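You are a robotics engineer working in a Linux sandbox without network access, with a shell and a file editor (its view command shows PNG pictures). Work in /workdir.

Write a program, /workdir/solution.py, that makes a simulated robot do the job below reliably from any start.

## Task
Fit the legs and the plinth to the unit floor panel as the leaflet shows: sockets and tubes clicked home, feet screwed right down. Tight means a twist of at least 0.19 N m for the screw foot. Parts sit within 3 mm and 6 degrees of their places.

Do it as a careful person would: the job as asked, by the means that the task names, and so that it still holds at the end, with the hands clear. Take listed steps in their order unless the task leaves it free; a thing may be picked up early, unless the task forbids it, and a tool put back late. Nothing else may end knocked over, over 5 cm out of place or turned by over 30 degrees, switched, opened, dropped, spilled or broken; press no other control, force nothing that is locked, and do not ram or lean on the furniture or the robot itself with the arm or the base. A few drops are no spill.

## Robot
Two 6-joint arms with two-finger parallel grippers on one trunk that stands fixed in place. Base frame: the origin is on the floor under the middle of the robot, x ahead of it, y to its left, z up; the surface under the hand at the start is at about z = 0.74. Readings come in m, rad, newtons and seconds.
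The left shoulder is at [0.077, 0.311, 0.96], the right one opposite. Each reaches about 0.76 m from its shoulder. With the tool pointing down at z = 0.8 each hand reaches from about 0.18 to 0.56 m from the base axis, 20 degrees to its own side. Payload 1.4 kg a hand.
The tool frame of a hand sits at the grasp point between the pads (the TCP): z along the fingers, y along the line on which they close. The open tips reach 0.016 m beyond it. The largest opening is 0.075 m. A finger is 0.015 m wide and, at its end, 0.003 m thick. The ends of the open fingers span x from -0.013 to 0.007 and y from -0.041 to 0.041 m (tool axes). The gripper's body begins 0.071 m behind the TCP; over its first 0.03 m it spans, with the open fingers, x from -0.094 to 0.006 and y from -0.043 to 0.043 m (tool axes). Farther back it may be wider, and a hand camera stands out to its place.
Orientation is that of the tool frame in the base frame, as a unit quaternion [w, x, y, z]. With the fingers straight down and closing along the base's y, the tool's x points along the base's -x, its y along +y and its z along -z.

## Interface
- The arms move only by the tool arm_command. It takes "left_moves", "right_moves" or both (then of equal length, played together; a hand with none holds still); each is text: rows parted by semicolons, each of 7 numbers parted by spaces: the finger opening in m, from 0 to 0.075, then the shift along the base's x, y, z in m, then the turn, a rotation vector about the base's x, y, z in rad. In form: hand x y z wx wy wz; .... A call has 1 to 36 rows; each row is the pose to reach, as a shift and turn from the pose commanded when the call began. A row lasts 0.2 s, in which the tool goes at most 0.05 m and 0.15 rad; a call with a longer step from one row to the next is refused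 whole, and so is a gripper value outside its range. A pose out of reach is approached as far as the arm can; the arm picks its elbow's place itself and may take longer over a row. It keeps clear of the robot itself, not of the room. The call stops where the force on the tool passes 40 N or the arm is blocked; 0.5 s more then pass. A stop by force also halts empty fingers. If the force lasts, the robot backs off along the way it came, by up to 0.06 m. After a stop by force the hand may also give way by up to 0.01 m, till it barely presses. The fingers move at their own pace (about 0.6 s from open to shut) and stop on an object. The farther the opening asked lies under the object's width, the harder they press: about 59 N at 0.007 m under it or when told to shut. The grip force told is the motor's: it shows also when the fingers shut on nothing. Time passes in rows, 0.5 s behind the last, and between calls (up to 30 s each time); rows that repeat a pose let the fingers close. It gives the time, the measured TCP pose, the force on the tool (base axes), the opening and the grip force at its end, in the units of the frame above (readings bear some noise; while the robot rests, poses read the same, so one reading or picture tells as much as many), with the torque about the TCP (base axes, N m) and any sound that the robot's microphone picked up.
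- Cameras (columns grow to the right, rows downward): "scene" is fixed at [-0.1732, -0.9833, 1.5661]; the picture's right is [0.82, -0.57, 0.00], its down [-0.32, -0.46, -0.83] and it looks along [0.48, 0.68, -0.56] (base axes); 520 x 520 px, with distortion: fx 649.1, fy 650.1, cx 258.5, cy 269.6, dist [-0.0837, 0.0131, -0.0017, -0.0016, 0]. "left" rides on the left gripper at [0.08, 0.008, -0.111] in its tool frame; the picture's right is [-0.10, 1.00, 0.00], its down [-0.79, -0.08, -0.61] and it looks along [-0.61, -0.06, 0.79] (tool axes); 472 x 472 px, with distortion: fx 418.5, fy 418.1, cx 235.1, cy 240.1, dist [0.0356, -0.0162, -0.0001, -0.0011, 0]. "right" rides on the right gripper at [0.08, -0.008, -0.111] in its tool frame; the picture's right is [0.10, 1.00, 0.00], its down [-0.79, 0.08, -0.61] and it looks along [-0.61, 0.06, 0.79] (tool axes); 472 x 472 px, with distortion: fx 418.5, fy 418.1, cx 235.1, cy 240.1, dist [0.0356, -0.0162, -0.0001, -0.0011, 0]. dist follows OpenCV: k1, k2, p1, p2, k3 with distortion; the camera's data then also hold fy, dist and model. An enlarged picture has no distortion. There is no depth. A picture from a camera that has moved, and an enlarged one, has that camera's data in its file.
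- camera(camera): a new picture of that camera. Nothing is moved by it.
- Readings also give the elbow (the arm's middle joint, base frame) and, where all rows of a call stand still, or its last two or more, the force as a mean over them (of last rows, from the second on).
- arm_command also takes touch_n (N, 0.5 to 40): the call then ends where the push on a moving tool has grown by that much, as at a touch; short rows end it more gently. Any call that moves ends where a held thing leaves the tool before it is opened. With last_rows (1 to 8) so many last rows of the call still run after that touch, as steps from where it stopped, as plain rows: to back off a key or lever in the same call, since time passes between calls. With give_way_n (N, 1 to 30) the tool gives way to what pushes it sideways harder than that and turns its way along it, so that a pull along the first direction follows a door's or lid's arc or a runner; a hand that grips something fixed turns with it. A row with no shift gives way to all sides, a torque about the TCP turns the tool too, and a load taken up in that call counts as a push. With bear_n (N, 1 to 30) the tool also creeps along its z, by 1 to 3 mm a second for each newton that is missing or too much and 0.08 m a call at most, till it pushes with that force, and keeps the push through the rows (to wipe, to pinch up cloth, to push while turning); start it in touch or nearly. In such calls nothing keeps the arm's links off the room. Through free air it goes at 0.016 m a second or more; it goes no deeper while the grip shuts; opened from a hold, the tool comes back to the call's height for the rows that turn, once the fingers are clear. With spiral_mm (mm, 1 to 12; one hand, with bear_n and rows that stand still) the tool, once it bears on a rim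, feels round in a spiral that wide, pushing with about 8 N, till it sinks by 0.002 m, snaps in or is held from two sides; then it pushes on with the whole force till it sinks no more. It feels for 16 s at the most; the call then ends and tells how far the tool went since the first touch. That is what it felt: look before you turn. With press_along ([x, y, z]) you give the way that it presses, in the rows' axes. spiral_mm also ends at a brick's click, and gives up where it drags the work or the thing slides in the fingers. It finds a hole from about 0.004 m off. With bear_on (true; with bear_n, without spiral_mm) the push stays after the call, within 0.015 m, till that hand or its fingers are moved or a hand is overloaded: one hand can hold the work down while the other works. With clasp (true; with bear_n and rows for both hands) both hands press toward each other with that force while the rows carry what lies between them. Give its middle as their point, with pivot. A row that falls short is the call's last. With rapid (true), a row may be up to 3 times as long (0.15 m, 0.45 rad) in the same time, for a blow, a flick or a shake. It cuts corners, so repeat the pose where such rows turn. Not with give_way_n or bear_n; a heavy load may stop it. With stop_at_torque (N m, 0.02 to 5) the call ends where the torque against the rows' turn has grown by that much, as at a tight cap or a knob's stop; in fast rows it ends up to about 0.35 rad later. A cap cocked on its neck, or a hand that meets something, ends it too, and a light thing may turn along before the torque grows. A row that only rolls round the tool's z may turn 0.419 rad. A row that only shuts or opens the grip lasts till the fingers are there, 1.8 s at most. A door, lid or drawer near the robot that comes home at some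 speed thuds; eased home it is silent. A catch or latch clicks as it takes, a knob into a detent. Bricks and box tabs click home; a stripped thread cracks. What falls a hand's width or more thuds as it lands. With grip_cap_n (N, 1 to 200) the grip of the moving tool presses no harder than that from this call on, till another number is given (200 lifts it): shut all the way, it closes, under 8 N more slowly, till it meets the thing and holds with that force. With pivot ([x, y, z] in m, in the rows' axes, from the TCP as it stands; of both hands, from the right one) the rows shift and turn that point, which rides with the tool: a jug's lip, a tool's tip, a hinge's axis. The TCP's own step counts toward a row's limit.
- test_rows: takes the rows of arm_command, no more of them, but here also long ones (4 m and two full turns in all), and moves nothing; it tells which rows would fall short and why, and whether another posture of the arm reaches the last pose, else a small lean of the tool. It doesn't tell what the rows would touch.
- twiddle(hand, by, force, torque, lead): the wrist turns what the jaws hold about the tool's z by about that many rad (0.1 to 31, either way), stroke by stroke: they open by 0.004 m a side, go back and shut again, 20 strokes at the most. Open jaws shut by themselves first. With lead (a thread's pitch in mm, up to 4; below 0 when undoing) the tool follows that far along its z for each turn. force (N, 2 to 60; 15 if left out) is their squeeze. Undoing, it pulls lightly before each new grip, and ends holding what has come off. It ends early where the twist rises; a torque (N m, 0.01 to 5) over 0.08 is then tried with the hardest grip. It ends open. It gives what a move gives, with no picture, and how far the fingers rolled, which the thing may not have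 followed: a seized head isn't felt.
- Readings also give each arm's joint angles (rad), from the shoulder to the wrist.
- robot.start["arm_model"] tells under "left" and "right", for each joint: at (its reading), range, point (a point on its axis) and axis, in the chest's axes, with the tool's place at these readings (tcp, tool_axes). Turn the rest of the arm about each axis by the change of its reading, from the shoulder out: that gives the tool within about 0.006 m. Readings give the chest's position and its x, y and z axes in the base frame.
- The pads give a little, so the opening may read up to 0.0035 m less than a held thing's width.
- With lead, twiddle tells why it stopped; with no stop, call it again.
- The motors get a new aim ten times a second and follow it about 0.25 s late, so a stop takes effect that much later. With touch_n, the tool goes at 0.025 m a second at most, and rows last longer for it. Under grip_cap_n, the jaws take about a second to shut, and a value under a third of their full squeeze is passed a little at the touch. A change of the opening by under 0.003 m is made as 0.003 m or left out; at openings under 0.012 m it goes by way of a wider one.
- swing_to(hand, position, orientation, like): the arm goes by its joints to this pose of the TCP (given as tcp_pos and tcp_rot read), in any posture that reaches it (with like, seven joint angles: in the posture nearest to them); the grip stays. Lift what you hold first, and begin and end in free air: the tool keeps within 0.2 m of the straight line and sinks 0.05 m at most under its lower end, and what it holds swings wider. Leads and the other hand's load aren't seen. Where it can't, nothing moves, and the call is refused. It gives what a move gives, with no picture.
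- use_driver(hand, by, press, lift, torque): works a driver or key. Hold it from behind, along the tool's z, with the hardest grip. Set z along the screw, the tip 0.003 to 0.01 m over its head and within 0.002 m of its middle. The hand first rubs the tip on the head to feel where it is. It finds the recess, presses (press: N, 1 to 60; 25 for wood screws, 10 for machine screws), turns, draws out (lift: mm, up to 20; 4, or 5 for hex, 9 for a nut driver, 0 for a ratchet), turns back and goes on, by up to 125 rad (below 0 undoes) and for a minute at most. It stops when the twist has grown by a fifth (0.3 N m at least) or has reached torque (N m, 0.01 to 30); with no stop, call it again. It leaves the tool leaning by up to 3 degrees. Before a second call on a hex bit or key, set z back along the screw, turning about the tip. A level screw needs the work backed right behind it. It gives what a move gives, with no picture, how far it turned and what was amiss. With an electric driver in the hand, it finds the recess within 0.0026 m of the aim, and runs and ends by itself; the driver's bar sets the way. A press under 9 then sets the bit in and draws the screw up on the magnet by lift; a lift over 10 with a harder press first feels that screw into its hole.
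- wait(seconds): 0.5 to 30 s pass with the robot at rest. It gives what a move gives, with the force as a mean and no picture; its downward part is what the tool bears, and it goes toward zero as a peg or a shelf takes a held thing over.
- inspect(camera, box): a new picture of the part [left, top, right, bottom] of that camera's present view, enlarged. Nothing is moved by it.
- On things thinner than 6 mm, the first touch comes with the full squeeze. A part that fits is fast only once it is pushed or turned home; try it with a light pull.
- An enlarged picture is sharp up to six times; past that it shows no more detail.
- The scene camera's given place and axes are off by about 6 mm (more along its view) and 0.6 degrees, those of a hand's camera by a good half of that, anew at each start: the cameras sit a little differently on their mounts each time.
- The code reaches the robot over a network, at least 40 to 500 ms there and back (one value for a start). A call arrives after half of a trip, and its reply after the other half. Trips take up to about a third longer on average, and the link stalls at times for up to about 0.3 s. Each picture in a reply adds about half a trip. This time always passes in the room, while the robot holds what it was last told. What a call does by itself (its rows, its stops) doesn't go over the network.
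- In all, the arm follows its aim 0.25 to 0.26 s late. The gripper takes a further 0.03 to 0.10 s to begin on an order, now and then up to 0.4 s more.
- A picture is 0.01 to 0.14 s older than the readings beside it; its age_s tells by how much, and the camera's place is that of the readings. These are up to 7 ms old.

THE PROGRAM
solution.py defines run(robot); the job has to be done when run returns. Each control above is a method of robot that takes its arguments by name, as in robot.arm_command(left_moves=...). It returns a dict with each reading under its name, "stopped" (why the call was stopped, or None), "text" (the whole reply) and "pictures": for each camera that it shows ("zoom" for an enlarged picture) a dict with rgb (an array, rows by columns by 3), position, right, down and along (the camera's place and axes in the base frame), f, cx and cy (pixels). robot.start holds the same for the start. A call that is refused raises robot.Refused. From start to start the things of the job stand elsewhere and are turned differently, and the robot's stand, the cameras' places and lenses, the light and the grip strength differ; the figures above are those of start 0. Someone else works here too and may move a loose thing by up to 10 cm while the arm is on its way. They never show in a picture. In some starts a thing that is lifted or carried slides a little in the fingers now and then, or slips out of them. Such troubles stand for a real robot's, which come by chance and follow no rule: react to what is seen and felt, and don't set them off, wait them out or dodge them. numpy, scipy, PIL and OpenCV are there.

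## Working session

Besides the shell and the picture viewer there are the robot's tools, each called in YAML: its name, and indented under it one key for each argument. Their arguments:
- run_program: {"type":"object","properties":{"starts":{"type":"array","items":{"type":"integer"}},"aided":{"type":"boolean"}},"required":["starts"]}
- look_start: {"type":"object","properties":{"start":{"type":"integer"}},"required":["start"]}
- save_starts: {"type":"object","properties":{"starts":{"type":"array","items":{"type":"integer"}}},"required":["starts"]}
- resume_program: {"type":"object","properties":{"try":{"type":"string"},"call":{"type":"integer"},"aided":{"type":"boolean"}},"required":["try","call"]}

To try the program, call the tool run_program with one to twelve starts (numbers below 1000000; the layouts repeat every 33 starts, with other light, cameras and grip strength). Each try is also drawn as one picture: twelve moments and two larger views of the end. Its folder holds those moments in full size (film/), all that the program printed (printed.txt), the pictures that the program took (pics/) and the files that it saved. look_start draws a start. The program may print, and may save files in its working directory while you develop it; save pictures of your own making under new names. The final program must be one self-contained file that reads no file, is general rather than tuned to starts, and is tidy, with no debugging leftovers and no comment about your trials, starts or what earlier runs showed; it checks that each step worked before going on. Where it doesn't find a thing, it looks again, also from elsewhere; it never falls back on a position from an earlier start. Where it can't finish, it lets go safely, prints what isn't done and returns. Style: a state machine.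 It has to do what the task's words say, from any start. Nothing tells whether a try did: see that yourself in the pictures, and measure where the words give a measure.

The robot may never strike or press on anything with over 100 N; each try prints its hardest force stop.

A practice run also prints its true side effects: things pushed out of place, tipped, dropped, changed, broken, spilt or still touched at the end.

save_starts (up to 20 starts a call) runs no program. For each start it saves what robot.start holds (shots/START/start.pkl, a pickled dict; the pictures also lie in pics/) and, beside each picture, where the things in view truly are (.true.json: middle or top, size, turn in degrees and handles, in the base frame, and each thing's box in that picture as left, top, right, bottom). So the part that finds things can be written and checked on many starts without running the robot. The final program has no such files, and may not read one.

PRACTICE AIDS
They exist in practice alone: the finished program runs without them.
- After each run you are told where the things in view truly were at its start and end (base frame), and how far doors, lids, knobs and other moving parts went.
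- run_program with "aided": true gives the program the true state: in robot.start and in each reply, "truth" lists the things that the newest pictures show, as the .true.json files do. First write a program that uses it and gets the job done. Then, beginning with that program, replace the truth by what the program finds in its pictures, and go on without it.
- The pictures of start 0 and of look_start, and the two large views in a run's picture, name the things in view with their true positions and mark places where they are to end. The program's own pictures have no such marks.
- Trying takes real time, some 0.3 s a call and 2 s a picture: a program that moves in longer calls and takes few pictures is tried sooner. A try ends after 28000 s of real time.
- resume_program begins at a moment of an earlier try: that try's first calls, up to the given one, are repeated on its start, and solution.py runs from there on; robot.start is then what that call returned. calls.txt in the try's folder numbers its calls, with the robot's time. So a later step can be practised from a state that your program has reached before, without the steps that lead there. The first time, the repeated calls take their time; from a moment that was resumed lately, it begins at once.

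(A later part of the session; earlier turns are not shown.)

```bash
cd /workdir; cat src/40_vision.py src/45_finding.py
```

```text
# ---------------------------------------------------------------- pictures

FINGER = np.array([(0.005, 0.0, 0.0165), (-0.011, 0.0, 0.0165), (0.005, 0.004, 0.0165), (-0.011, 0.004, 0.0165),
                   (0.008, 0.0, -0.071), (-0.066, 0.0, -0.071), (0.008, 0.028, -0.071), (-0.066, 0.028, -0.071)])
PALM = Piece((-94, 10), (-70, 70), (-101, -62)).corners


class View:
    """An undistorted picture with its camera's true pose; for a hand camera also what the hand hides."""

    def __init__(self, picture, arm=None, cast=0.3):
        self.rgb = cv2.GaussianBlur(np.ascontiguousarray(picture["rgb"][..., :3]), (0, 0), 0.7)
        self.focal, self.centre = picture["f"], np.array([picture["cx"], picture["cy"]])
        self.size = np.array(self.rgb.shape[1::-1])
        self.white = np.percentile(self.rgb[::4, ::4, :2].mean(-1), 90)
        self.pose, self.arm, self.cast = camera_pose(picture), arm, cast
        if arm:
            self.read = arm.solve(self.pose @ inverse(arm.given_mount))[0]
            self.lag, self.width = arm.lag.copy(), arm.width
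            self.aim()

    def aim(self):
        self.tool = self.arm.forward(self.arm.true(self.read, self.lag))
        self.pose = self.tool @ self.arm.mount

    def project(self, points):
        seen = (points - origin(self.pose)) @ self.pose[:3, :3]
        return self.centre + self.focal * seen[..., :2] / np.maximum(seen[..., 2:], 0.01)

    def ground(self, pixels, height):
        rays = np.c_[(pixels - self.centre) / self.focal, np.ones(len(pixels))] @ self.pose[:3, :3].T
        return origin(self.pose) + rays * (height - self.pose[2, 3]) / np.minimum(rays[:, 2:], -0.01)

    def sample(self, pixels, image=None, outside=0):
        image, pixels = self.rgb if image is None else image, pixels.astype(np.float32)
        return cv2.remap(image, pixels[..., 0], pixels[..., 1], cv2.INTER_LINEAR, borderValue=outside)

    def tones(self, rgb):
        """Brightness (the table has about 1) and warmth (the table has about 0, wood 0.45) of colours."""
        rgb = rgb.astype(np.float32)
        return (rgb[..., 0] + rgb[..., 1]) / (2 * self.white), np.log((rgb[..., 0] + 3) / (rgb[..., 2] + 3)) - self.cast

    def evidence(self, rgb, tone):
        """From 1 for colours of that tone to -1 for others."""
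        light, warmth = self.tones(rgb)
        if tone == "navy":
            return np.clip(6 * (-0.55 - warmth), -1, 1)
        if tone == "black":
            return np.clip(np.minimum(8 * (0.47 - light), 10 * np.minimum(0.2 - warmth, warmth + 0.6)), -1, 1)
        table = np.median(np.append(warmth[(light > 0.6) & (np.abs(warmth) < 0.2)], 0))
        return np.clip(np.minimum(20 * np.minimum(table - 0.07 - warmth, warmth + 0.55), 10 * (light - 0.3)), -1, 1)

    def paint(self, mask, corners):
        hull = cv2.convexHull(np.clip(self.project(corners), -2e4, 2e4).astype(np.float32))
        cv2.fillConvexPoly(mask, np.round(hull * 16).astype(np.int32), 255, shift=4)

    def silhouette(self, things):
        mask = np.zeros(self.rgb.shape[:2], np.uint8)
        for thing in things:
            if (thing.middle - origin(self.pose)) @ axis_of(self.pose, "z") > 0.03:
                for piece in thing.kind.pieces:
                    self.paint(mask, place(thing.pose, piece.corners))
        return mask

    def hidden(self, things=(), margin=4):
        """Where the hand, or one of the things, covers the picture."""
        mask = self.silhouette(things)
        if self.arm:
            finger = FINGER + (0, self.width / 2, 0)
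            for corners in (finger, finger * (1, -1, 1), PALM):
                self.paint(mask, place(self.tool, corners))
        return cv2.dilate(mask, np.ones((2 * margin + 1,) * 2, np.uint8))

    def would_show(self, pose, points, things):
        """Which points a picture like this one would show from another camera pose, with the things in the way."""
        pixels = self.project(place(self.pose @ inverse(pose), points))
        free = self.sample(pixels[None], self.hidden(margin=12), 255)[0] == 0
        free &= np.all((pixels > 15) & (pixels < self.size - 15), 1)
        lines = points[free, None] + np.linspace(0.05, 0.6, 24)[:, None] * (origin(pose) - points[free, None])
        for thing in things:
            local = place(inverse(thing.pose), lines.reshape(-1, 3)).reshape(lines.shape)
            clear = np.min([piece.distance(local) for piece in thing.kind.pieces], 0).min(1) > 0.008
            free[free], lines = clear, lines[clear]
        return free

    def outline(self, kind, pose, spacing=4):
        """Points (thing's frame) on the silhouette, their outward normals in the picture, and the edges' tones."""
        if kind.tone == "wood":
            return self.board_outline(kind, pose)
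        if len(kind.looks) > 1:
            return [np.concatenate(column) for column in zip(*[self.outline(part, pose) for part in kind.looks])]
        points, normals = [], []
        for piece in kind.pieces:
            pixels = self.project(place(pose, piece.corners))
            ring = cv2.convexHull(pixels.astype(np.float32), clockwise=False, returnPoints=False)[:, 0]
            ring = np.append(ring, ring[0])
            sides = np.diff(pixels[ring], axis=0)
            run = np.append(0, np.cumsum(norm(sides)))
            marks = np.arange(spacing / 2, run[-1], max(spacing, run[-1] / 160))
            points.append(np.array([np.interp(marks, run, column) for column in piece.corners[ring].T]).T)
            sides = sides[np.searchsorted(run, marks) - 1]
            normals.append(sides[:, ::-1] * (1, -1) / norm(sides)[:, None])
        points, normals = np.vstack(points), np.vstack(normals)
        beside = self.project(place(pose, points)) + 2.5 * normals
        free = self.sample(beside[None], self.silhouette([Thing(kind, pose)]), 255)[0] == 0
        return points[free], normals[free], np.full(free.sum(), kind.tone)

    def board_outline(self, kind, pose):
        """The top edges of a wooden board, and the rims of the panel's holes."""
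        half, eye = kind.pieces[0].half, place(inverse(pose), origin(self.pose)[None])[0]
        points, along, outward, tones = [], [], [], []
        for axis, sign in itertools.product((0, 1), (1, -1)):
            out, run = sign * np.eye(3)[axis], np.eye(3)[1 - axis]
            beyond = eye @ out - half[axis]
            banded = kind is PANEL and out[1] > 0
            if banded or not 0 < beyond < 0.03:
                points += list(out * half + np.linspace(-0.96, 0.96, 40)[:, None] * run * half)
                along, outward = along + [run] * 40, outward + [out] * 40
                tones += ["crease" if banded or beyond > 0 else "wood"] * 40
        for hole, angle in itertools.product(HOLES if kind is PANEL else (), np.arange(20) * np.pi / 10):
            spoke = np.array([np.cos(angle), np.sin(angle), 0])
            points.append(hole + HOLE_RADIUS * spoke)
            along, outward, tones = along + [np.cross(UP, spoke)], outward + [-spoke], tones + ["hole"]
        points = np.array(points)
        pixels, ahead, outside = (self.project(place(pose, points + 1e-4 * np.array(step))) for step in (0, along, outward))
        normals = (ahead - pixels)[:, ::-1] * (1, -1)
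        normals *= (np.sign(np.sum((outside - pixels) * normals, 1)) / (norm(normals) + 1e-12))[:, None]
        return points, normals, np.array(tones)

    def edges(self, pixels, normals, tones, reach, hidden):
        """How far along each normal an edge of that tone lies, and whether there is one within reach."""
        pitch = max(0.5, reach / 20)
        steps = pitch * np.arange(-int(reach / pitch) - 7, int(reach / pitch) + 8)
        lines = pixels[:, None] + steps[:, None] * normals[:, None]
        light, warmth = self.tones(self.sample(lines))
        covered = self.sample(lines, hidden, 255) > 0
        tint = light * (1 - np.exp(-warmth))
        light_in, warm_in, light_out, warm_out = light[:, :-12], warmth[:, :-12], light[:, 12:], warmth[:, 12:]
        styles = {"black": (-light, (light_in < 0.5) & (warm_in < 0.15) & (light_out > 1.3 * light_in), 0.04),
                  "wood": (tint, (warm_in > 0.25) & (warm_out < warm_in - 0.15) & (light_out > 0.4), 0.04),
                  "crease": (light, warm_in > 0.25, 0.05),
                  "hole": (light, (warm_in > 0.25) & (reach <= 8), 0.05),
                  "grey": (-tint, (warm_in < -0.07) & (warm_out > warm_in + 0.07), 0.015),
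                  "pale": (light, (warm_in > -0.55) & (warm_out < warm_in - 0.25), 0.05),
                  "navy": (-light, (warm_in < -0.55) & (warm_out > warm_in + 0.2), 0.02)}
        score, least = np.zeros(light_in.shape), np.zeros(len(pixels))
        for tone in set(tones):
            signal, likely, faintest = styles[tone]
            rows = tones == tone
            score[rows], least[rows] = ((signal[:, 4:-8] - signal[:, 8:-4]) * likely)[rows], faintest
        score[covered[:, :-12] | covered[:, 12:] | covered[:, 6:-6]] = 0
        steps, rows = steps[6:-6], np.arange(len(pixels))
        best = np.argmax(score * np.exp(-0.5 * (steps / reach) ** 2), 1).clip(1, len(steps) - 2)
        before, peak, after = score[rows, best - 1], score[rows, best], score[rows, best + 1]
        fine = np.clip(0.5 * (before - after) / np.minimum(before - 2 * peak + after, -1e-9), -1, 1)
        offsets = steps[best] + pitch * fine
        return offsets, (peak > least) & (np.abs(offsets) < reach), ~covered[:, len(steps) // 2 + 6]


class Fit:
    """The pose at which a thing's outline lies on the edges in some views.

    spread: how far the start pose may be off, as shifts along and turns about the base's axes at the pivot.
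    """

    def __init__(self, views, kind, start, spread, reaches=(12, 6, 3, 2), others=(), pivot=None):
        pivot = Thing(kind, start).middle if pivot is None else pivot
        spread, twist = np.array(spread, float), np.zeros(6)
        masks = [view.hidden(others) for view in views]
        self.pose, self.matched, self.share, self.information = start, 0, 0.0, np.zeros((6, 6))
        for reach in reaches:
            slopes, misses, shown = [np.zeros((0, 6))], [np.zeros(0)], 0
            for view, mask in zip(views, masks):
                points, normals, tones = view.outline(kind, self.pose)
                if len(points):
                    points = place(self.pose, points)
                    offsets, found, visible = view.edges(view.project(points), normals, tones, reach, mask)
                    slopes.append(self.slopes(view, points, normals, pivot + twist[:3])[found])
                    misses.append(offsets[found])
                    shown += visible.sum()
            slopes, misses, step = np.vstack(slopes) * spread, np.concatenate(misses), np.zeros(6)
            scale = 0.3 + reach / 6
            for _ in range(4):
                weights = 0.25 / (scale ** 2 + (misses - slopes @ step) ** 2)
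                normal = slopes.T @ (slopes * weights[:, None])
                step = np.linalg.solve(normal + np.eye(6), slopes.T @ (weights * misses) - twist / (spread + 1e-12))
            self.pose = twisted(self.pose, step * spread, pivot + twist[:3])
            twist += step * spread
            self.matched = int(np.sum(np.abs(misses - slopes @ step) < 1.2))
            self.share, self.shown = self.matched / max(shown, 20), shown
            self.information = normal / (np.outer(spread, spread) + 1e-24)
            self.doubt = np.sqrt(np.diag(np.linalg.inv(normal + np.eye(6)))) * spread

    @staticmethod
    def slopes(view, points, normals, pivot):
        """How far the points move along their normals in the picture, for each part of a twist."""
        seen = (points - origin(view.pose)) @ view.pose[:3, :3]
        push = np.c_[normals, -np.sum(normals * seen[:, :2], 1) / seen[:, 2]] * view.focal / seen[:, 2:]
        push = push @ view.pose[:3, :3].T
        return np.c_[push, np.cross(points - pivot, push)]


class Map:
    """A raster at some height over the table, onto which views are laid as if all they show lay at that height."""

    def __init__(self, cell, height, middle=(0.53, 0.0), half=(0.38, 0.8)):
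        self.cell, self.height = cell, height
        self.xs, self.ys = (middle[k] + cell * np.arange(-round(half[k] / cell), round(half[k] / cell) + 1) for k in (0, 1))
        self.points = np.stack(np.meshgrid(self.xs, self.ys, height, indexing="ij"), -1)[:, :, 0]

    def lay(self, view, things=()):
        """The colours, and what is in sight."""
        pixels = view.project(self.points)
        return view.sample(pixels), view.sample(pixels, view.hidden(things), 255) == 0

    def shadow(self, view, things):
        """What the things cover, seen from the view."""
        mask, eye = np.zeros(self.points.shape[:2], np.uint8), origin(view.pose)
        for thing in things:
            for piece in thing.kind.pieces:
                rays = place(thing.pose, piece.corners) - eye
                cells = (eye + rays * (self.height - eye[2]) / np.minimum(rays[:, 2:], -0.01) - self.points[0, 0]) / self.cell
                hull = cv2.convexHull(np.ascontiguousarray(cells[:, 1::-1], np.float32))
                cv2.fillConvexPoly(mask, np.round(hull * 16).astype(np.int32), 1, shift=4)
        return mask

    def match(self, evidence, half, turns):
        """Score and pose of the rectangle that has most evidence inside and least around it."""
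        count = int((norm(half) + 0.02) / self.cell)
        x, y = np.meshgrid(*[self.cell * np.arange(-count, count + 1)] * 2, indexing="ij")
        best = (-np.inf, None)
        for turn in turns:
            beyond = np.maximum(np.abs(x * np.cos(turn) + y * np.sin(turn)) - half[0],
                                np.abs(y * np.cos(turn) - x * np.sin(turn)) - half[1])
            inside, rim = beyond < 0, (beyond > 0) & (beyond < 0.015)
            stencil = (0.7 * inside / inside.sum() - 0.3 * rim / rim.sum()).astype(np.float32)
            scores = cv2.filter2D(evidence.astype(np.float32), -1, stencil, borderType=cv2.BORDER_CONSTANT)
            i, j = np.unravel_index(np.argmax(scores), scores.shape)
            if scores[i, j] > best[0]:
                best = (scores[i, j], shift(self.xs[i], self.ys[j]) @ spin("z", turn))
        return best

    def wood(self, views, things=()):
        """From 1 where the views show wood to -1 where they show bare table."""
        total, count = 0.0, 0.01
        for view in views:
            rgb, seen = self.lay(view, things)
            light, warmth = view.tones(rgb)
            telling = seen & (light > 0.35) & (warmth > -0.12)
            total, count = total + telling * np.clip((warmth - 0.22) * 8, -1, 1), count + telling
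        return total / count


def colour_cast(views):
    """How warm the bare table looks to the camera of these views."""
    table, tones = Map(0.008, TABLE, (0.5, 0), (0.16, 0.5)), []
    for view in views:
        rgb, seen = table.lay(view)
        light, warmth = view.tones(rgb)
        tones.append(warmth[seen & (light > 0.55)] + view.cast)
    tones = np.concatenate(tones)
    levels = np.arange(-0.3, 0.9, 0.01)
    near = [np.mean(np.abs(tones[:, None] - levels - above) < within, 0) for above, within in ((0, 0.04), (0.47, 0.12))]
    return float(levels[np.argmax(near[0] * (near[1] + 0.02))])
# ---------------------------------------------------------------- finding the loose things

SEARCHES = {"navy": (0.007, (0.06,), [PLINTH]), "black": (0.0025, (0.018, 0.07), [SOCKET, TUBE, FOOT]),
            "grey": (0.002, (0.011,), [CLIP])}
CLIP_HOLE = Kind("hole", None, [Drum(15, 14, 16)])


def find_boards(views, area, panel):
    """The wooden holders beside the panel, as boxes."""
    table = Map(0.004, TABLE + 0.02, *area)
    beside = PANEL.pieces[0].distance(place(inverse(panel), table.points)) > 0.008
    wood = cv2.morphologyEx((beside & (table.wood(views) > 0.2)).astype(np.uint8), cv2.MORPH_OPEN, np.ones((3, 3)))
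    boards = []
    for contour in cv2.findContours(wood, cv2.RETR_EXTERNAL, cv2.CHAIN_APPROX_SIMPLE)[0]:
        (column, row), (wide, long), angle = cv2.minAreaRect(contour)
        x, y = 500 * table.cell * (np.array([long, wide]) + 1)
        if x * y > 400 and max(x, y) < 120:
            kind = Kind("holder", "wood", [Piece((-x, x), (-y, y), (-22, 0 if min(x, y) > 55 else 10))])
            pose = shift(table.xs[0] + row * table.cell, table.ys[0] + column * table.cell, TABLE + 0.022)
            boards.append(Thing(kind, pose @ spin("z", -angle * DEG)))
    return boards


def in_front(things, view, point):
    """The things, other than boards, that may hide the point in the view or be taken for what stands there."""
    eye = origin(view.pose)
    return [thing for thing in things if thing.kind.tone in ("black", "grey") or thing.kind is PLATFORM
            or thing.kind is PLINTH and norm(thing.middle - eye) < norm(point - eye) + 0.05]


def spots_of(tone, views, area, things):
    """Points at which most views show that tone, the clearest first."""
    cell, heights, _ = SEARCHES[tone]
    spots = []
    for height in heights:
        table, total, count = Map(1.6 * cell, TABLE + height, *area), 0.0, 1.0
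        for view in views:
            rgb, seen = table.lay(view, in_front(things, view, origin(view.pose)))
            weight = seen * np.minimum(0.45 / norm(table.points - origin(view.pose)), 1.3) ** 3
            total, count = total + weight * view.evidence(rgb, tone), count + weight
        votes = (total / count).astype(np.float32)
        votes = cv2.GaussianBlur(np.maximum(votes, 0), (0, 0), 3.5 if tone == "grey" else 2)
        peaks = (votes == cv2.dilate(votes, np.ones((11, 11)))) & (votes > (0.08 if tone == "grey" else 0.3))
        spots += list(zip(votes[peaks], table.points[peaks]))
    return [point for _, point in sorted(spots, key=lambda spot: -spot[0])]


def best_views(views, point, things, count=5):
    """The nearest views that show the point, from different sides."""
    chosen, rays = [], []
    for view in sorted(views, key=lambda view: norm(point - origin(view.pose))):
        ray = (point - origin(view.pose)) / norm(point - origin(view.pose))
        if len(chosen) < count and all(ray @ other < np.cos(8 * DEG) for other in rays):
            if view.would_show(view.pose, point[None], [thing for thing in things if thing.kind is PLINTH])[0]:
                chosen, rays = chosen + [view], rays + [ray]
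    return chosen


def floors_at(point, things):
    """The heights of what a thing near the point may lie on: the table, or the top of a board."""
    floors, inside = [], False
    for board in (thing for thing in things if thing.kind.tone == "wood"):
        beyond = np.max(np.abs(place(inverse(board.pose), point[None])[0, :2]) - board.kind.pieces[0].half[:2])
        floors, inside = floors + [board.pose[2, 3]] * int(beyond < 0.01), inside or beyond < -0.02
    return floors + [TABLE] * (not inside)


def guesses(kind, point, floors):
    """The ways in which a thing of that kind may lie at the point."""
    for floor, tilt in itertools.product(floors, kind.rests):
        turns = {PLINTH: range(-140, -39, 5), CLIP: range(0, 360, 15)}.get(kind, [0])
        if tilt % 180:
            turns = range(0, 180, 12) if kind is TUBE else range(0, 360, 30)
        for turn in turns:
            yield Thing(kind, kind.resting(*point[:2], floor, turn * DEG, tilt * DEG))
        if floor > TABLE and not tilt and kind in (SOCKET, FOOT):
            yield Thing(kind, kind.resting(*point[:2], floor - 2 * kind.pieces[0].half[2]))


def freedom(thing, far=0.01):
    """How far a thing that lies still may be off its pose, for a Fit."""
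    turns = thing.kind.tone != "black" or 0.2 < lean_of(thing.pose) < np.pi - 0.2
    return [far, far, 0.002, 0.015, 0.015, 12 * far * turns]


def agreement(thing, views, things):
    """The share of a thing's outline that lies on edges in the views."""
    fits = [Fit([view], thing.kind, thing.pose, [0.002] * 3 + [0.01] * 3, (5, 3), in_front(things, view, thing.middle))
            for view in views]
    return sum(fit.matched for fit in fits) / max(sum(fit.shown for fit in fits), 80)


def identify(tone, point, views, things):
    """The thing of that tone at the point, and how well it agrees with the views."""
    cell, _, kinds = SEARCHES[tone]
    views = best_views(views, point, things)
    patch, layers = Map(cell, point[2], point, (48 * cell,) * 2), []
    for view in views:
        rgb, seen = patch.lay(view, in_front(things, view, point))
        layers.append(np.pad(seen * view.evidence(rgb, tone), 14).astype(np.float32))
    ranked = []
    for kind in kinds * (len(views) > 1):
        for guess in guesses(kind, point, floors_at(point, things)):
            scores = 0.0
            for view, layer in zip(views, layers):
                stencil = patch.shadow(view, [guess]).astype(np.float32)
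                if kind is CLIP:
                    stencil *= 1 - patch.shadow(view, [Thing(CLIP_HOLE, guess.pose)])
                slant = (view.pose[2, 3] - point[2]) / norm(origin(view.pose) - point)
                scores = scores + slant * cv2.matchTemplate(layer, stencil, cv2.TM_CCORR)
            by = (np.array(np.unravel_index(np.argmax(scores), scores.shape)) - 14) * cell
            ranked.append((scores.max(), Thing(kind, moved(guess.pose, (*by, 0)))))
    ranked.sort(key=lambda entry: -entry[0])
    best = (0.0, None)
    for score, thing in ranked[:4]:
        if score > max(0.8 * ranked[0][0], 30):
            near = [other for other in things if other.kind.tone == "black" and norm(other.middle - point) < 0.2]
            thing.pose = Fit(views, thing.kind, thing.pose, freedom(thing), (10, 6, 4), near).pose
            best = max(best, (agreement(thing, views, things) * (score / ranked[0][0]) ** 0.5, thing), key=lambda b: b[0])
    return best


def overlaps(thing, things):
    points = place(thing.pose, np.array([piece.centre for piece in thing.kind.pieces]))
    return any(piece.distance(place(inverse(other.pose), points)).min() < 0.006
               for other in things if other.kind.tone in ("black", "grey", "navy") for piece in other.kind.pieces)


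def find_things(views, area, known, wanted):
    """The things in an area (middle and half size) beside the known ones; wanted: at most so many of each kind."""
    found = []
    for tone, (_, _, kinds) in SEARCHES.items():
        def lacking(kind):
            return wanted.get(kind, 0) > sum(thing.kind is kind for thing in found)

        for least in (0.75, 0.6, 0.45):
            for point in spots_of(tone, views, area, known + found)[:24] if any(map(lacking, kinds)) else ():
                if any(map(lacking, kinds)) and not overlaps(Thing(CLIP_HOLE, shift(*point - 0.015 * UP)), known + found):
                    quality, thing = identify(tone, point, views, known + found)
                    if quality > least and lacking(thing.kind) and not overlaps(thing, known + found):
                        thing.quality = quality
                        found.append(thing)
    return found
```

```bash
cd /workdir; cat src/50_planner.py src/60_rig.py src/65_calibration.py
```

```text
# ---------------------------------------------------------------- keeping clear

def hand_balls(opening):
    """Balls (x, y, z, radius in the tool's frame) that cover the fingers, the gripper and its camera."""
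    back, across = grid([0, 0.08, 0.17, 0.28, 0.42, 0.58, 0.76, 0.93], [0, 0.5, 1])
    radius = 0.0018 + 0.007 * back
    finger = np.c_[0.006 - radius - across * (0.018 + 0.054 * back - 2 * radius), opening / 2 + radius,
                   0.0142 - 0.085 * back, radius]
    finger = np.vstack([finger, finger[back > 0.4] + np.outer(back[back > 0.4], (0, 0.01, 0, 0))])
    x, y = grid([-0.08, -0.056, -0.032, -0.008], [-0.031, 0, 0.031])
    body = np.c_[x, y, np.full(12, -0.086), np.full(12, 0.022)]
    rest = [(-0.044, 0, -0.125, 0.04), (-0.044, 0, -0.165, 0.04), (0.092, 0, -0.126, 0.027),
            (0.055, 0, -0.132, 0.012), (0.02, 0, -0.138, 0.012)]
    return np.vstack([finger, finger * (1, -1, 1, 1), body, rest])


def arm_balls(links):
    """Centres of balls along the wrist and forearm."""
    elbow, joint, wrist = (origin(links[k]) for k in (2, 3, 4))
    motor = wrist + 0.06 * axis_of(links[3], "z")
    return np.stack([motor, joint, (2 * joint + elbow) / 3, (joint + 2 * elbow) / 3, elbow], -2)


def room_around(points, radii, things):
    """The least distance of each set of balls from the table and the things."""
    least = np.minimum((points[..., 2] - radii).min(-1) - TABLE, 0.05)
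    for thing in things:
        near = norm(points - thing.middle) - radii < thing.kind.radius + least[..., None]
        if near.any():
            local = place(inverse(thing.pose), points[near])
            gaps = np.full(near.shape, np.inf)
            gaps[near] = np.min([piece.distance(local) for piece in thing.kind.pieces], 0)
            least = np.minimum(least, (gaps - radii).min(-1))
    return least


def clearance(arm, joints, things, opening=None, load=None):
    """How far the arm, and the load (a thing in the tool's frame), keep from everything; 0.05 at most."""
    links = arm.links(joints)
    balls = hand_balls(arm.opening if opening is None else opening)
    if load:
        balls = np.vstack([balls, np.c_[place(load.pose, load.kind.skin), np.zeros(len(load.kind.skin))]])
    points = np.concatenate([place(links[-1], balls[:, :3]), arm_balls(links)], -2)
    return room_around(points, np.append(balls[:, 3], [0.05] * 5), things)


def arm_as_thing(arm):
    links = arm.links(arm.joints)
    centres = np.vstack([place(links[-1], np.array([(-0.02, 0, -0.04), (-0.04, 0, -0.13), (0.07, 0, -0.12)])),
                         arm_balls(links)]) * 1000
    return Thing(Kind("other arm", None, [Drum(65, z - 65, z + 65, x, y) for x, y, z in centres]), shift())


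def joint_line(arm, corners, step=0.04):
    """Joint angles along straight pieces between the corners, without the first."""
    path = []
    for start, end in zip(corners[:-1], corners[1:]):
        tools = arm.forward(np.linspace(start, end, 6))
        steps = between(tools[:-1], tools[1:])
        count = int(5 * max(norm(steps[:, :3]).max(), 0.33 * norm(steps[:, 3:]).max()) / step) + 1
        path.append(np.linspace(start, end, count + 1)[1:])
    return np.vstack(path)


def route(arm, goal, things, margin=0.018):
    """A path of joint angles to the goal that keeps clear of the things, or None."""
    start = arm.joints
    ends = clearance(arm, np.array([start, goal]), things, load=arm.load)
    places = origin(arm.forward(np.array([start, goal])))

    def is_clear(corners):
        path = joint_line(arm, corners, 0.012)
        away = norm(origin(arm.forward(path))[:, None] - places)
        needed = np.minimum(margin, (ends - 0.002 + 0.15 * away).min(1))
        return np.all(clearance(arm, path, things, load=arm.load) > needed)

    def raised(joints, by):
        """The hand that much higher, drawn in and tilted as far as it takes."""
        tool, outward = arm.forward(joints), spin("z", joints[0])
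        for inward, tilt in sorted(itertools.product((0, 0.03, 0.07, 0.14), np.arange(0, 0.9, 0.15)),
                                   key=lambda pair: pair[0] + pair[1] / 4):
            twist = np.r_[by * UP - inward * axis_of(outward, "x"), -tilt * axis_of(outward, "y")]
            found, room = arm.solve(twisted(tool, twist, origin(tool)))
            if room > 0.02:
                return found
        return joints

    if is_clear([start, goal]):
        return joint_line(arm, [start, goal])
    rises = (0, 0.04, 0.08, 0.13, 0.19, 0.26)
    tops = [[raised(end, by) if by else end for by in rises] for end in (start, goal)]
    for i, j in sorted(itertools.product(range(len(rises)), repeat=2), key=sum)[1:]:
        if is_clear([start, tops[0][i], tops[1][j], goal]):
            return joint_line(arm, [start, tops[0][i], tops[1][j], goal])
    chance = np.random.default_rng(0)
    for _ in range(60):
        i, j = chance.integers(0, 4, 2)
        via = np.clip((tops[0][4] + tops[1][4]) / 2 + chance.normal(0, 0.35, 6), LOWEST + 0.15, HIGHEST - 0.15)
        if is_clear([start, tops[0][i], via, tops[1][j], goal]):
            return joint_line(arm, [start, tops[0][i], via, tops[1][j], goal])
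    return None


def viewpoints(arm, points, distances, things, count=1500, pixel=(0.0, -0.15), margin=0.03):
    """Free postures, drawn by lot, whose hand camera looks at one of the points."""
    chance = np.random.default_rng(1)
    aims = np.atleast_2d(points)[chance.integers(0, len(np.atleast_2d(points)), count)]
    bearing = np.arctan2(aims[:, 1] - arm.base[1], aims[:, 0] - arm.base[0])
    tools = (pointing(bearing + chance.uniform(-0.9, 0.9, count), chance.uniform(-0.5, 0.7, count))
             @ spin("z", chance.uniform(-1.3, 1.3, count)))
    cameras = tools @ arm.mount
    sights = cameras[:, :3, :3] @ np.append(pixel, 1)
    tools = moved(tools, aims - sights * chance.uniform(*distances, (count, 1)) - origin(cameras))
    joints, room = arm.solve(tools)
    joints = joints[room > 0.08]
    return joints[clearance(arm, joints, things, load=arm.load) > margin]


# ---------------------------------------------------------------- grips

PAD = np.array([-0.003, 0.0, 0.008])
YAWS = spin("z", np.arange(0, 360, 10) * DEG)
WIDTHS = {SOCKET: 0.042, TUBE: 0.032, FOOT: 0.055, CLIP: 0.042}


def grip_styles(kind):
    """Tool poses in the thing's frame that close across its axis, to be turned by any of YAWS."""
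    heights = {SOCKET: [0.0235], TUBE: [0.065, 0.082], FOOT: [0.031], CLIP: [0.0115]}[kind]
    tilts, heights = grid(np.arange(-90, 91, 10) if kind is TUBE else np.arange(-30, 61, 5), heights)
    if kind in (SOCKET, CLIP):
        heights = heights + 0.003 * np.minimum(np.abs(tilts) / 25, 1)
    return shift(z=heights) @ pointing(0, tilts * DEG) @ shift(*-PAD)


def opening_for(kind):
    return min(WIDTHS[kind] + 0.026, OPEN)


def way_out(tools, rise):
    """The tool poses straight above, and from there farther back and up, where the hand waits and looks."""
    back = UP - axis_of(tools, "z")
    risen = moved(tools, rise * UP)
    return risen, moved(risen, 0.04 * back / norm(back)[..., None])


def effort(arm, tools, rise, things, opening):
    """How awkward it is to work at the tool poses and to come and go; infinite where it can't be done."""
    joints, room = arm.solve(np.array([tools, *way_out(tools, rise)]))
    room, gap = room.min(0), np.zeros(tools.shape[:-2])
    able = room > 0.03
    if able.any():
        gap[able] = clearance(arm, joints[:, able], things, opening).min(0)
    cost = (lean_of(tools @ spin("x", np.pi)) ** 2 + 3 * tools[..., 2, 1] ** 2 + 0.1 * joints[0, ..., 5] ** 2
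            + 0.1 * joints[0, ..., 4] ** 2 + 0.03 / np.maximum(room, 0.01) + np.maximum(1 - gap / 0.009, 0) ** 2)
    return np.where(able & (gap > 0.001), cost, np.inf)
# ---------------------------------------------------------------- moving and looking

class Rig:
    """Both arms with their cameras, and what is known of the things around them."""

    def __init__(self, robot):
        self.robot = robot
        self.arms = [Arm(name, robot.start) for name in ("right", "left")]
        self.casts = {"right": 0.3, "left": 0.3, "scene": 0.3}
        self.frames = {name: picture["rgb"].shape[:2] for name, picture in robot.start["pictures"].items()}
        self.views = []
        self.unseen = Thing(UNSEEN, shift())
        self.things = [Thing(PLATFORM, shift()), self.unseen]

    def other(self, arm):
        return self.arms[1 - self.arms.index(arm)]

    def obstacles(self, *left_out):
        return [thing for thing in self.things if thing not in left_out]

    def resting(self, arm):
        return np.array([0.45 * arm.side, -0.2, 0.25, 1.35, 0, 0])

    def park(self, arm):
        if np.abs(arm.joints - self.resting(arm)).max() > 0.2:
            self.travel(arm, self.resting(arm), hold=0, alone=False)

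    def travel(self, arm, goal, hold=2, alone=True):
        """Goes to the joint angles through free air."""
        if alone:
            self.park(self.other(arm))
        for _ in range(3):
            path = route(arm, goal, self.things + [arm_as_thing(self.other(arm))])
            if path is None:
                raise Setback(f"no free way for the {arm.name} arm")
            if not drive(self.robot, {arm: path}, hold)["stopped"]:
                return
        raise Setback(f"the {arm.name} arm was stopped on its way")

    def settle(self, arm, tool, within=0.0007):
        """Nudges the arm until the tool is at the pose."""
        for _ in range(3):
            miss = between(arm.tool, tool)
            if norm(miss[:3]) < within and norm(miss[3:]) < 12 * within:
                break
            drive(self.robot, {arm: arm.solve(tool)[0]})

    def look(self, arm=None, box=None):
        """A picture by the arm's camera, or by the scene camera."""
        name = arm.name if arm else "scene"
        rows, columns = self.frames[name]
        reply = self.robot.inspect(camera=name, box=box or [0, 0, columns, rows])
        return View(reply["pictures"]["zoom"], arm, self.casts[name])

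    def tour(self, arm, postures):
        """A picture from each posture, nearest first."""
        postures, views = list(postures), []
        while postures:
            goal = postures.pop(int(np.argmin([norm(joints - arm.joints) for joints in postures])))
            self.travel(arm, goal)
            views.append(self.look(arm))
        return views

    def sweep(self, arm):
        """Pictures of the table ahead of the arm, from heights that are safe whatever stands there."""
        postures = []
        for bearing, out in itertools.product((-40, -10, 20), (0.24, 0.4)):
            tools = (shift(*arm.base[:2], 0.955) @ spin("z", bearing * DEG * arm.side) @ shift(out)
                     @ pointing(0, np.arange(-0.4, 0.5, 0.05)))
            joints, room = arm.solve(tools)
            postures.append(joints[np.argmax(room > 0.08)])
        return self.tour(arm, postures)

    def cover(self, points, views, times, farthest=0.55):
        """More pictures, until each of the points has been seen from so many sides, if it can be."""
        options = [(view.arm, None, view.pose, view) for view in views]
        for arm in self.arms:
            sample = [view for view in self.views if view.arm is arm][0]
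            near = points[norm(points - arm.base) < 0.85]
            postures = viewpoints(arm, near, (0.22, farthest - 0.05), self.things, margin=0.015)[:250] if len(near) else []
            options += [(arm, joints, arm.forward(joints) @ arm.mount, sample) for joints in postures]
        rays = np.array([points - origin(pose) for _, _, pose, _ in options])
        solid = [thing for thing in self.things if thing.kind in (PLINTH, TUBE)]
        seen = np.array([sample.would_show(pose, points, solid) for _, _, pose, sample in options]) & (norm(rays) < farthest)
        rays, fresh, counts, chosen = rays / norm(rays)[..., None], seen.copy(), np.zeros(len(points)), []
        for turn in range(len(views) + 20):
            gains = fresh @ np.maximum(times - counts, 0)
            best = turn if turn < len(views) else int(np.argmax(gains))
            if turn >= len(views):
                if gains[best] <= 0.015 * len(points):
                    break
                chosen.append(options[best])
            counts += fresh[best]
            fresh &= ~(seen[best] & (np.sum(rays * rays[best], -1) > np.cos(15 * DEG)))
        return [view for arm in self.arms for view in self.tour(arm, [joints for own, joints, _, _ in chosen if own is arm])]

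    def balance(self, name, views):
        self.casts[name] = colour_cast(views)
        for view in views:
            view.cast = self.casts[name]
# ---------------------------------------------------------------- calibration on the panel

def varied(postures, count):
    """So many of the postures, as unlike each other as can be."""
    scaled = postures / (postures.std(0) + 1e-6)
    chosen = [int(np.argmin(norm(scaled - scaled.mean(0))))]
    while len(chosen) < min(count, len(postures)):
        chosen.append(int(np.argmax(norm(scaled[:, None] - scaled[chosen]).min(1))))
    return postures[chosen]


def sight_panel(view, panel, reaches):
    """The panel's pose as one view shows it."""
    return Fit([view], PANEL, panel, [0.015] * 3 + [0.05] * 3, reaches, pivot=origin(view.pose))


def rough_panel(view, panel):
    """The panel's pose in a view whose camera may point several degrees amiss."""
    light, warmth = view.tones(view.rgb[::4, ::4])
    evidence = np.clip((warmth - 0.22) * 8, -1, 1) * (light > 0.35) * (view.hidden()[::4, ::4] == 0)
    best = (-np.inf, panel)
    for roll in np.array([-5, 0, 5]) * DEG:
        rolled = twisted(panel, np.r_[0, 0, 0, roll * axis_of(view.pose, "z")], origin(view.pose))
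        stencil = view.silhouette([Thing(PANEL, rolled)])[::4, ::4].astype(np.float32)
        scores = cv2.matchTemplate(np.pad(evidence, 18).astype(np.float32), stencil, cv2.TM_CCORR)
        down, right = (np.array(np.unravel_index(np.argmax(scores), scores.shape)) - 18) * 4 / view.focal
        turn = right * axis_of(view.pose, "y") - down * axis_of(view.pose, "x")
        best = max(best, (scores.max(), twisted(rolled, np.r_[0, 0, 0, turn], origin(view.pose))), key=lambda b: b[0])
    return best[1]


def adjust(arms, sightings, panel):
    """Sets the arms' offsets, sag and camera mounts so that all sightings agree on one panel, and returns its pose."""
    spread = np.concatenate([[0.03] * 2 + [0.1]] + [np.r_[np.array([2, 2, 2, 2, 2, 2.5]) * DEG, [0.004] * 3,
                             [0.3 * DEG] * 3, np.array([0.03, 0.15, 0.3, 0.6]) * DEG]] * len(arms))
    usual_flex = np.array([0.05, 0.05, 1.0, 0.7]) * DEG
    noise = np.diag([0.001] * 3 + [0.003] * 3) ** 2
    batches = []
    for arm in arms:
        own = [(view, fit) for view, fit in sightings if view.arm is arm]
        whiten = [np.linalg.cholesky(np.linalg.inv(np.linalg.inv(fit.information + np.eye(6)) + noise)).T for _, fit in own]
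        batches.append((np.array([view.read for view, _ in own]), np.array([view.lag for view, _ in own]),
                        np.array([inverse(fit.pose) @ view.pose for view, fit in own]), np.array(whiten)))

    def apply(values):
        values = values * spread
        for arm, own in zip(arms, values[3:].reshape(len(arms), -1)):
            arm.offset, arm.flex[1:5] = own[:6], usual_flex + own[12:]
            arm.mount = twisted(arm.given_mount, own[6:12], origin(arm.given_mount))
        return twisted(panel, np.r_[values[:2], 0, 0, 0, values[2]], origin(panel))

    def misfits(values):
        pose = apply(values)
        return [np.einsum("kij,kj->ki", whiten, between(pose @ seen, arm.forward(arm.true(read, lag)) @ arm.mount))
                for arm, (read, lag, seen, whiten) in zip(arms, batches)]

    values, trust = np.zeros(len(spread)), np.ones(len(sightings))
    for _ in range(4):
        values = least_squares(lambda v: np.r_[(np.vstack(misfits(v)) * trust[:, None]).ravel(), v], values, max_nfev=4).x
        errors = norm(np.vstack(misfits(values)))
        trust = 1 / np.hypot(1, errors / max(4.0, np.median(errors)))**2
    return apply(values), errors


def calibrate(arms, views, panel):
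    """Calibrates the arms on views of the panel. Returns its pose and the views that agree with it."""
    sightings = []
    for view in views:
        rough = rough_panel(view, panel)
        sightings.append([sight_panel(view, rough @ spin("z", turn), (24, 16, 10, 8, 5, 3, 2)) for turn in (0, np.pi)])
    way = int(np.argmax(np.sum([[fit.matched for fit in pair] for pair in sightings], 0)))
    panel, fits = panel @ spin("z", way * np.pi), [pair[way] for pair in sightings]
    for _ in range(2):
        good = [(view, fit) for view, fit in zip(views, fits) if fit.matched > 60 and fit.share > 0.45]
        if min(sum(view.arm is arm for view, _ in good) for arm in arms) < 5:
            raise Setback("the panel was seen too seldom")
        panel, errors = adjust(arms, good, panel)
        for view in views:
            view.aim()
        fits = [sight_panel(view, panel, (10, 6, 3, 2)) for view in views]
    return panel, errors
```

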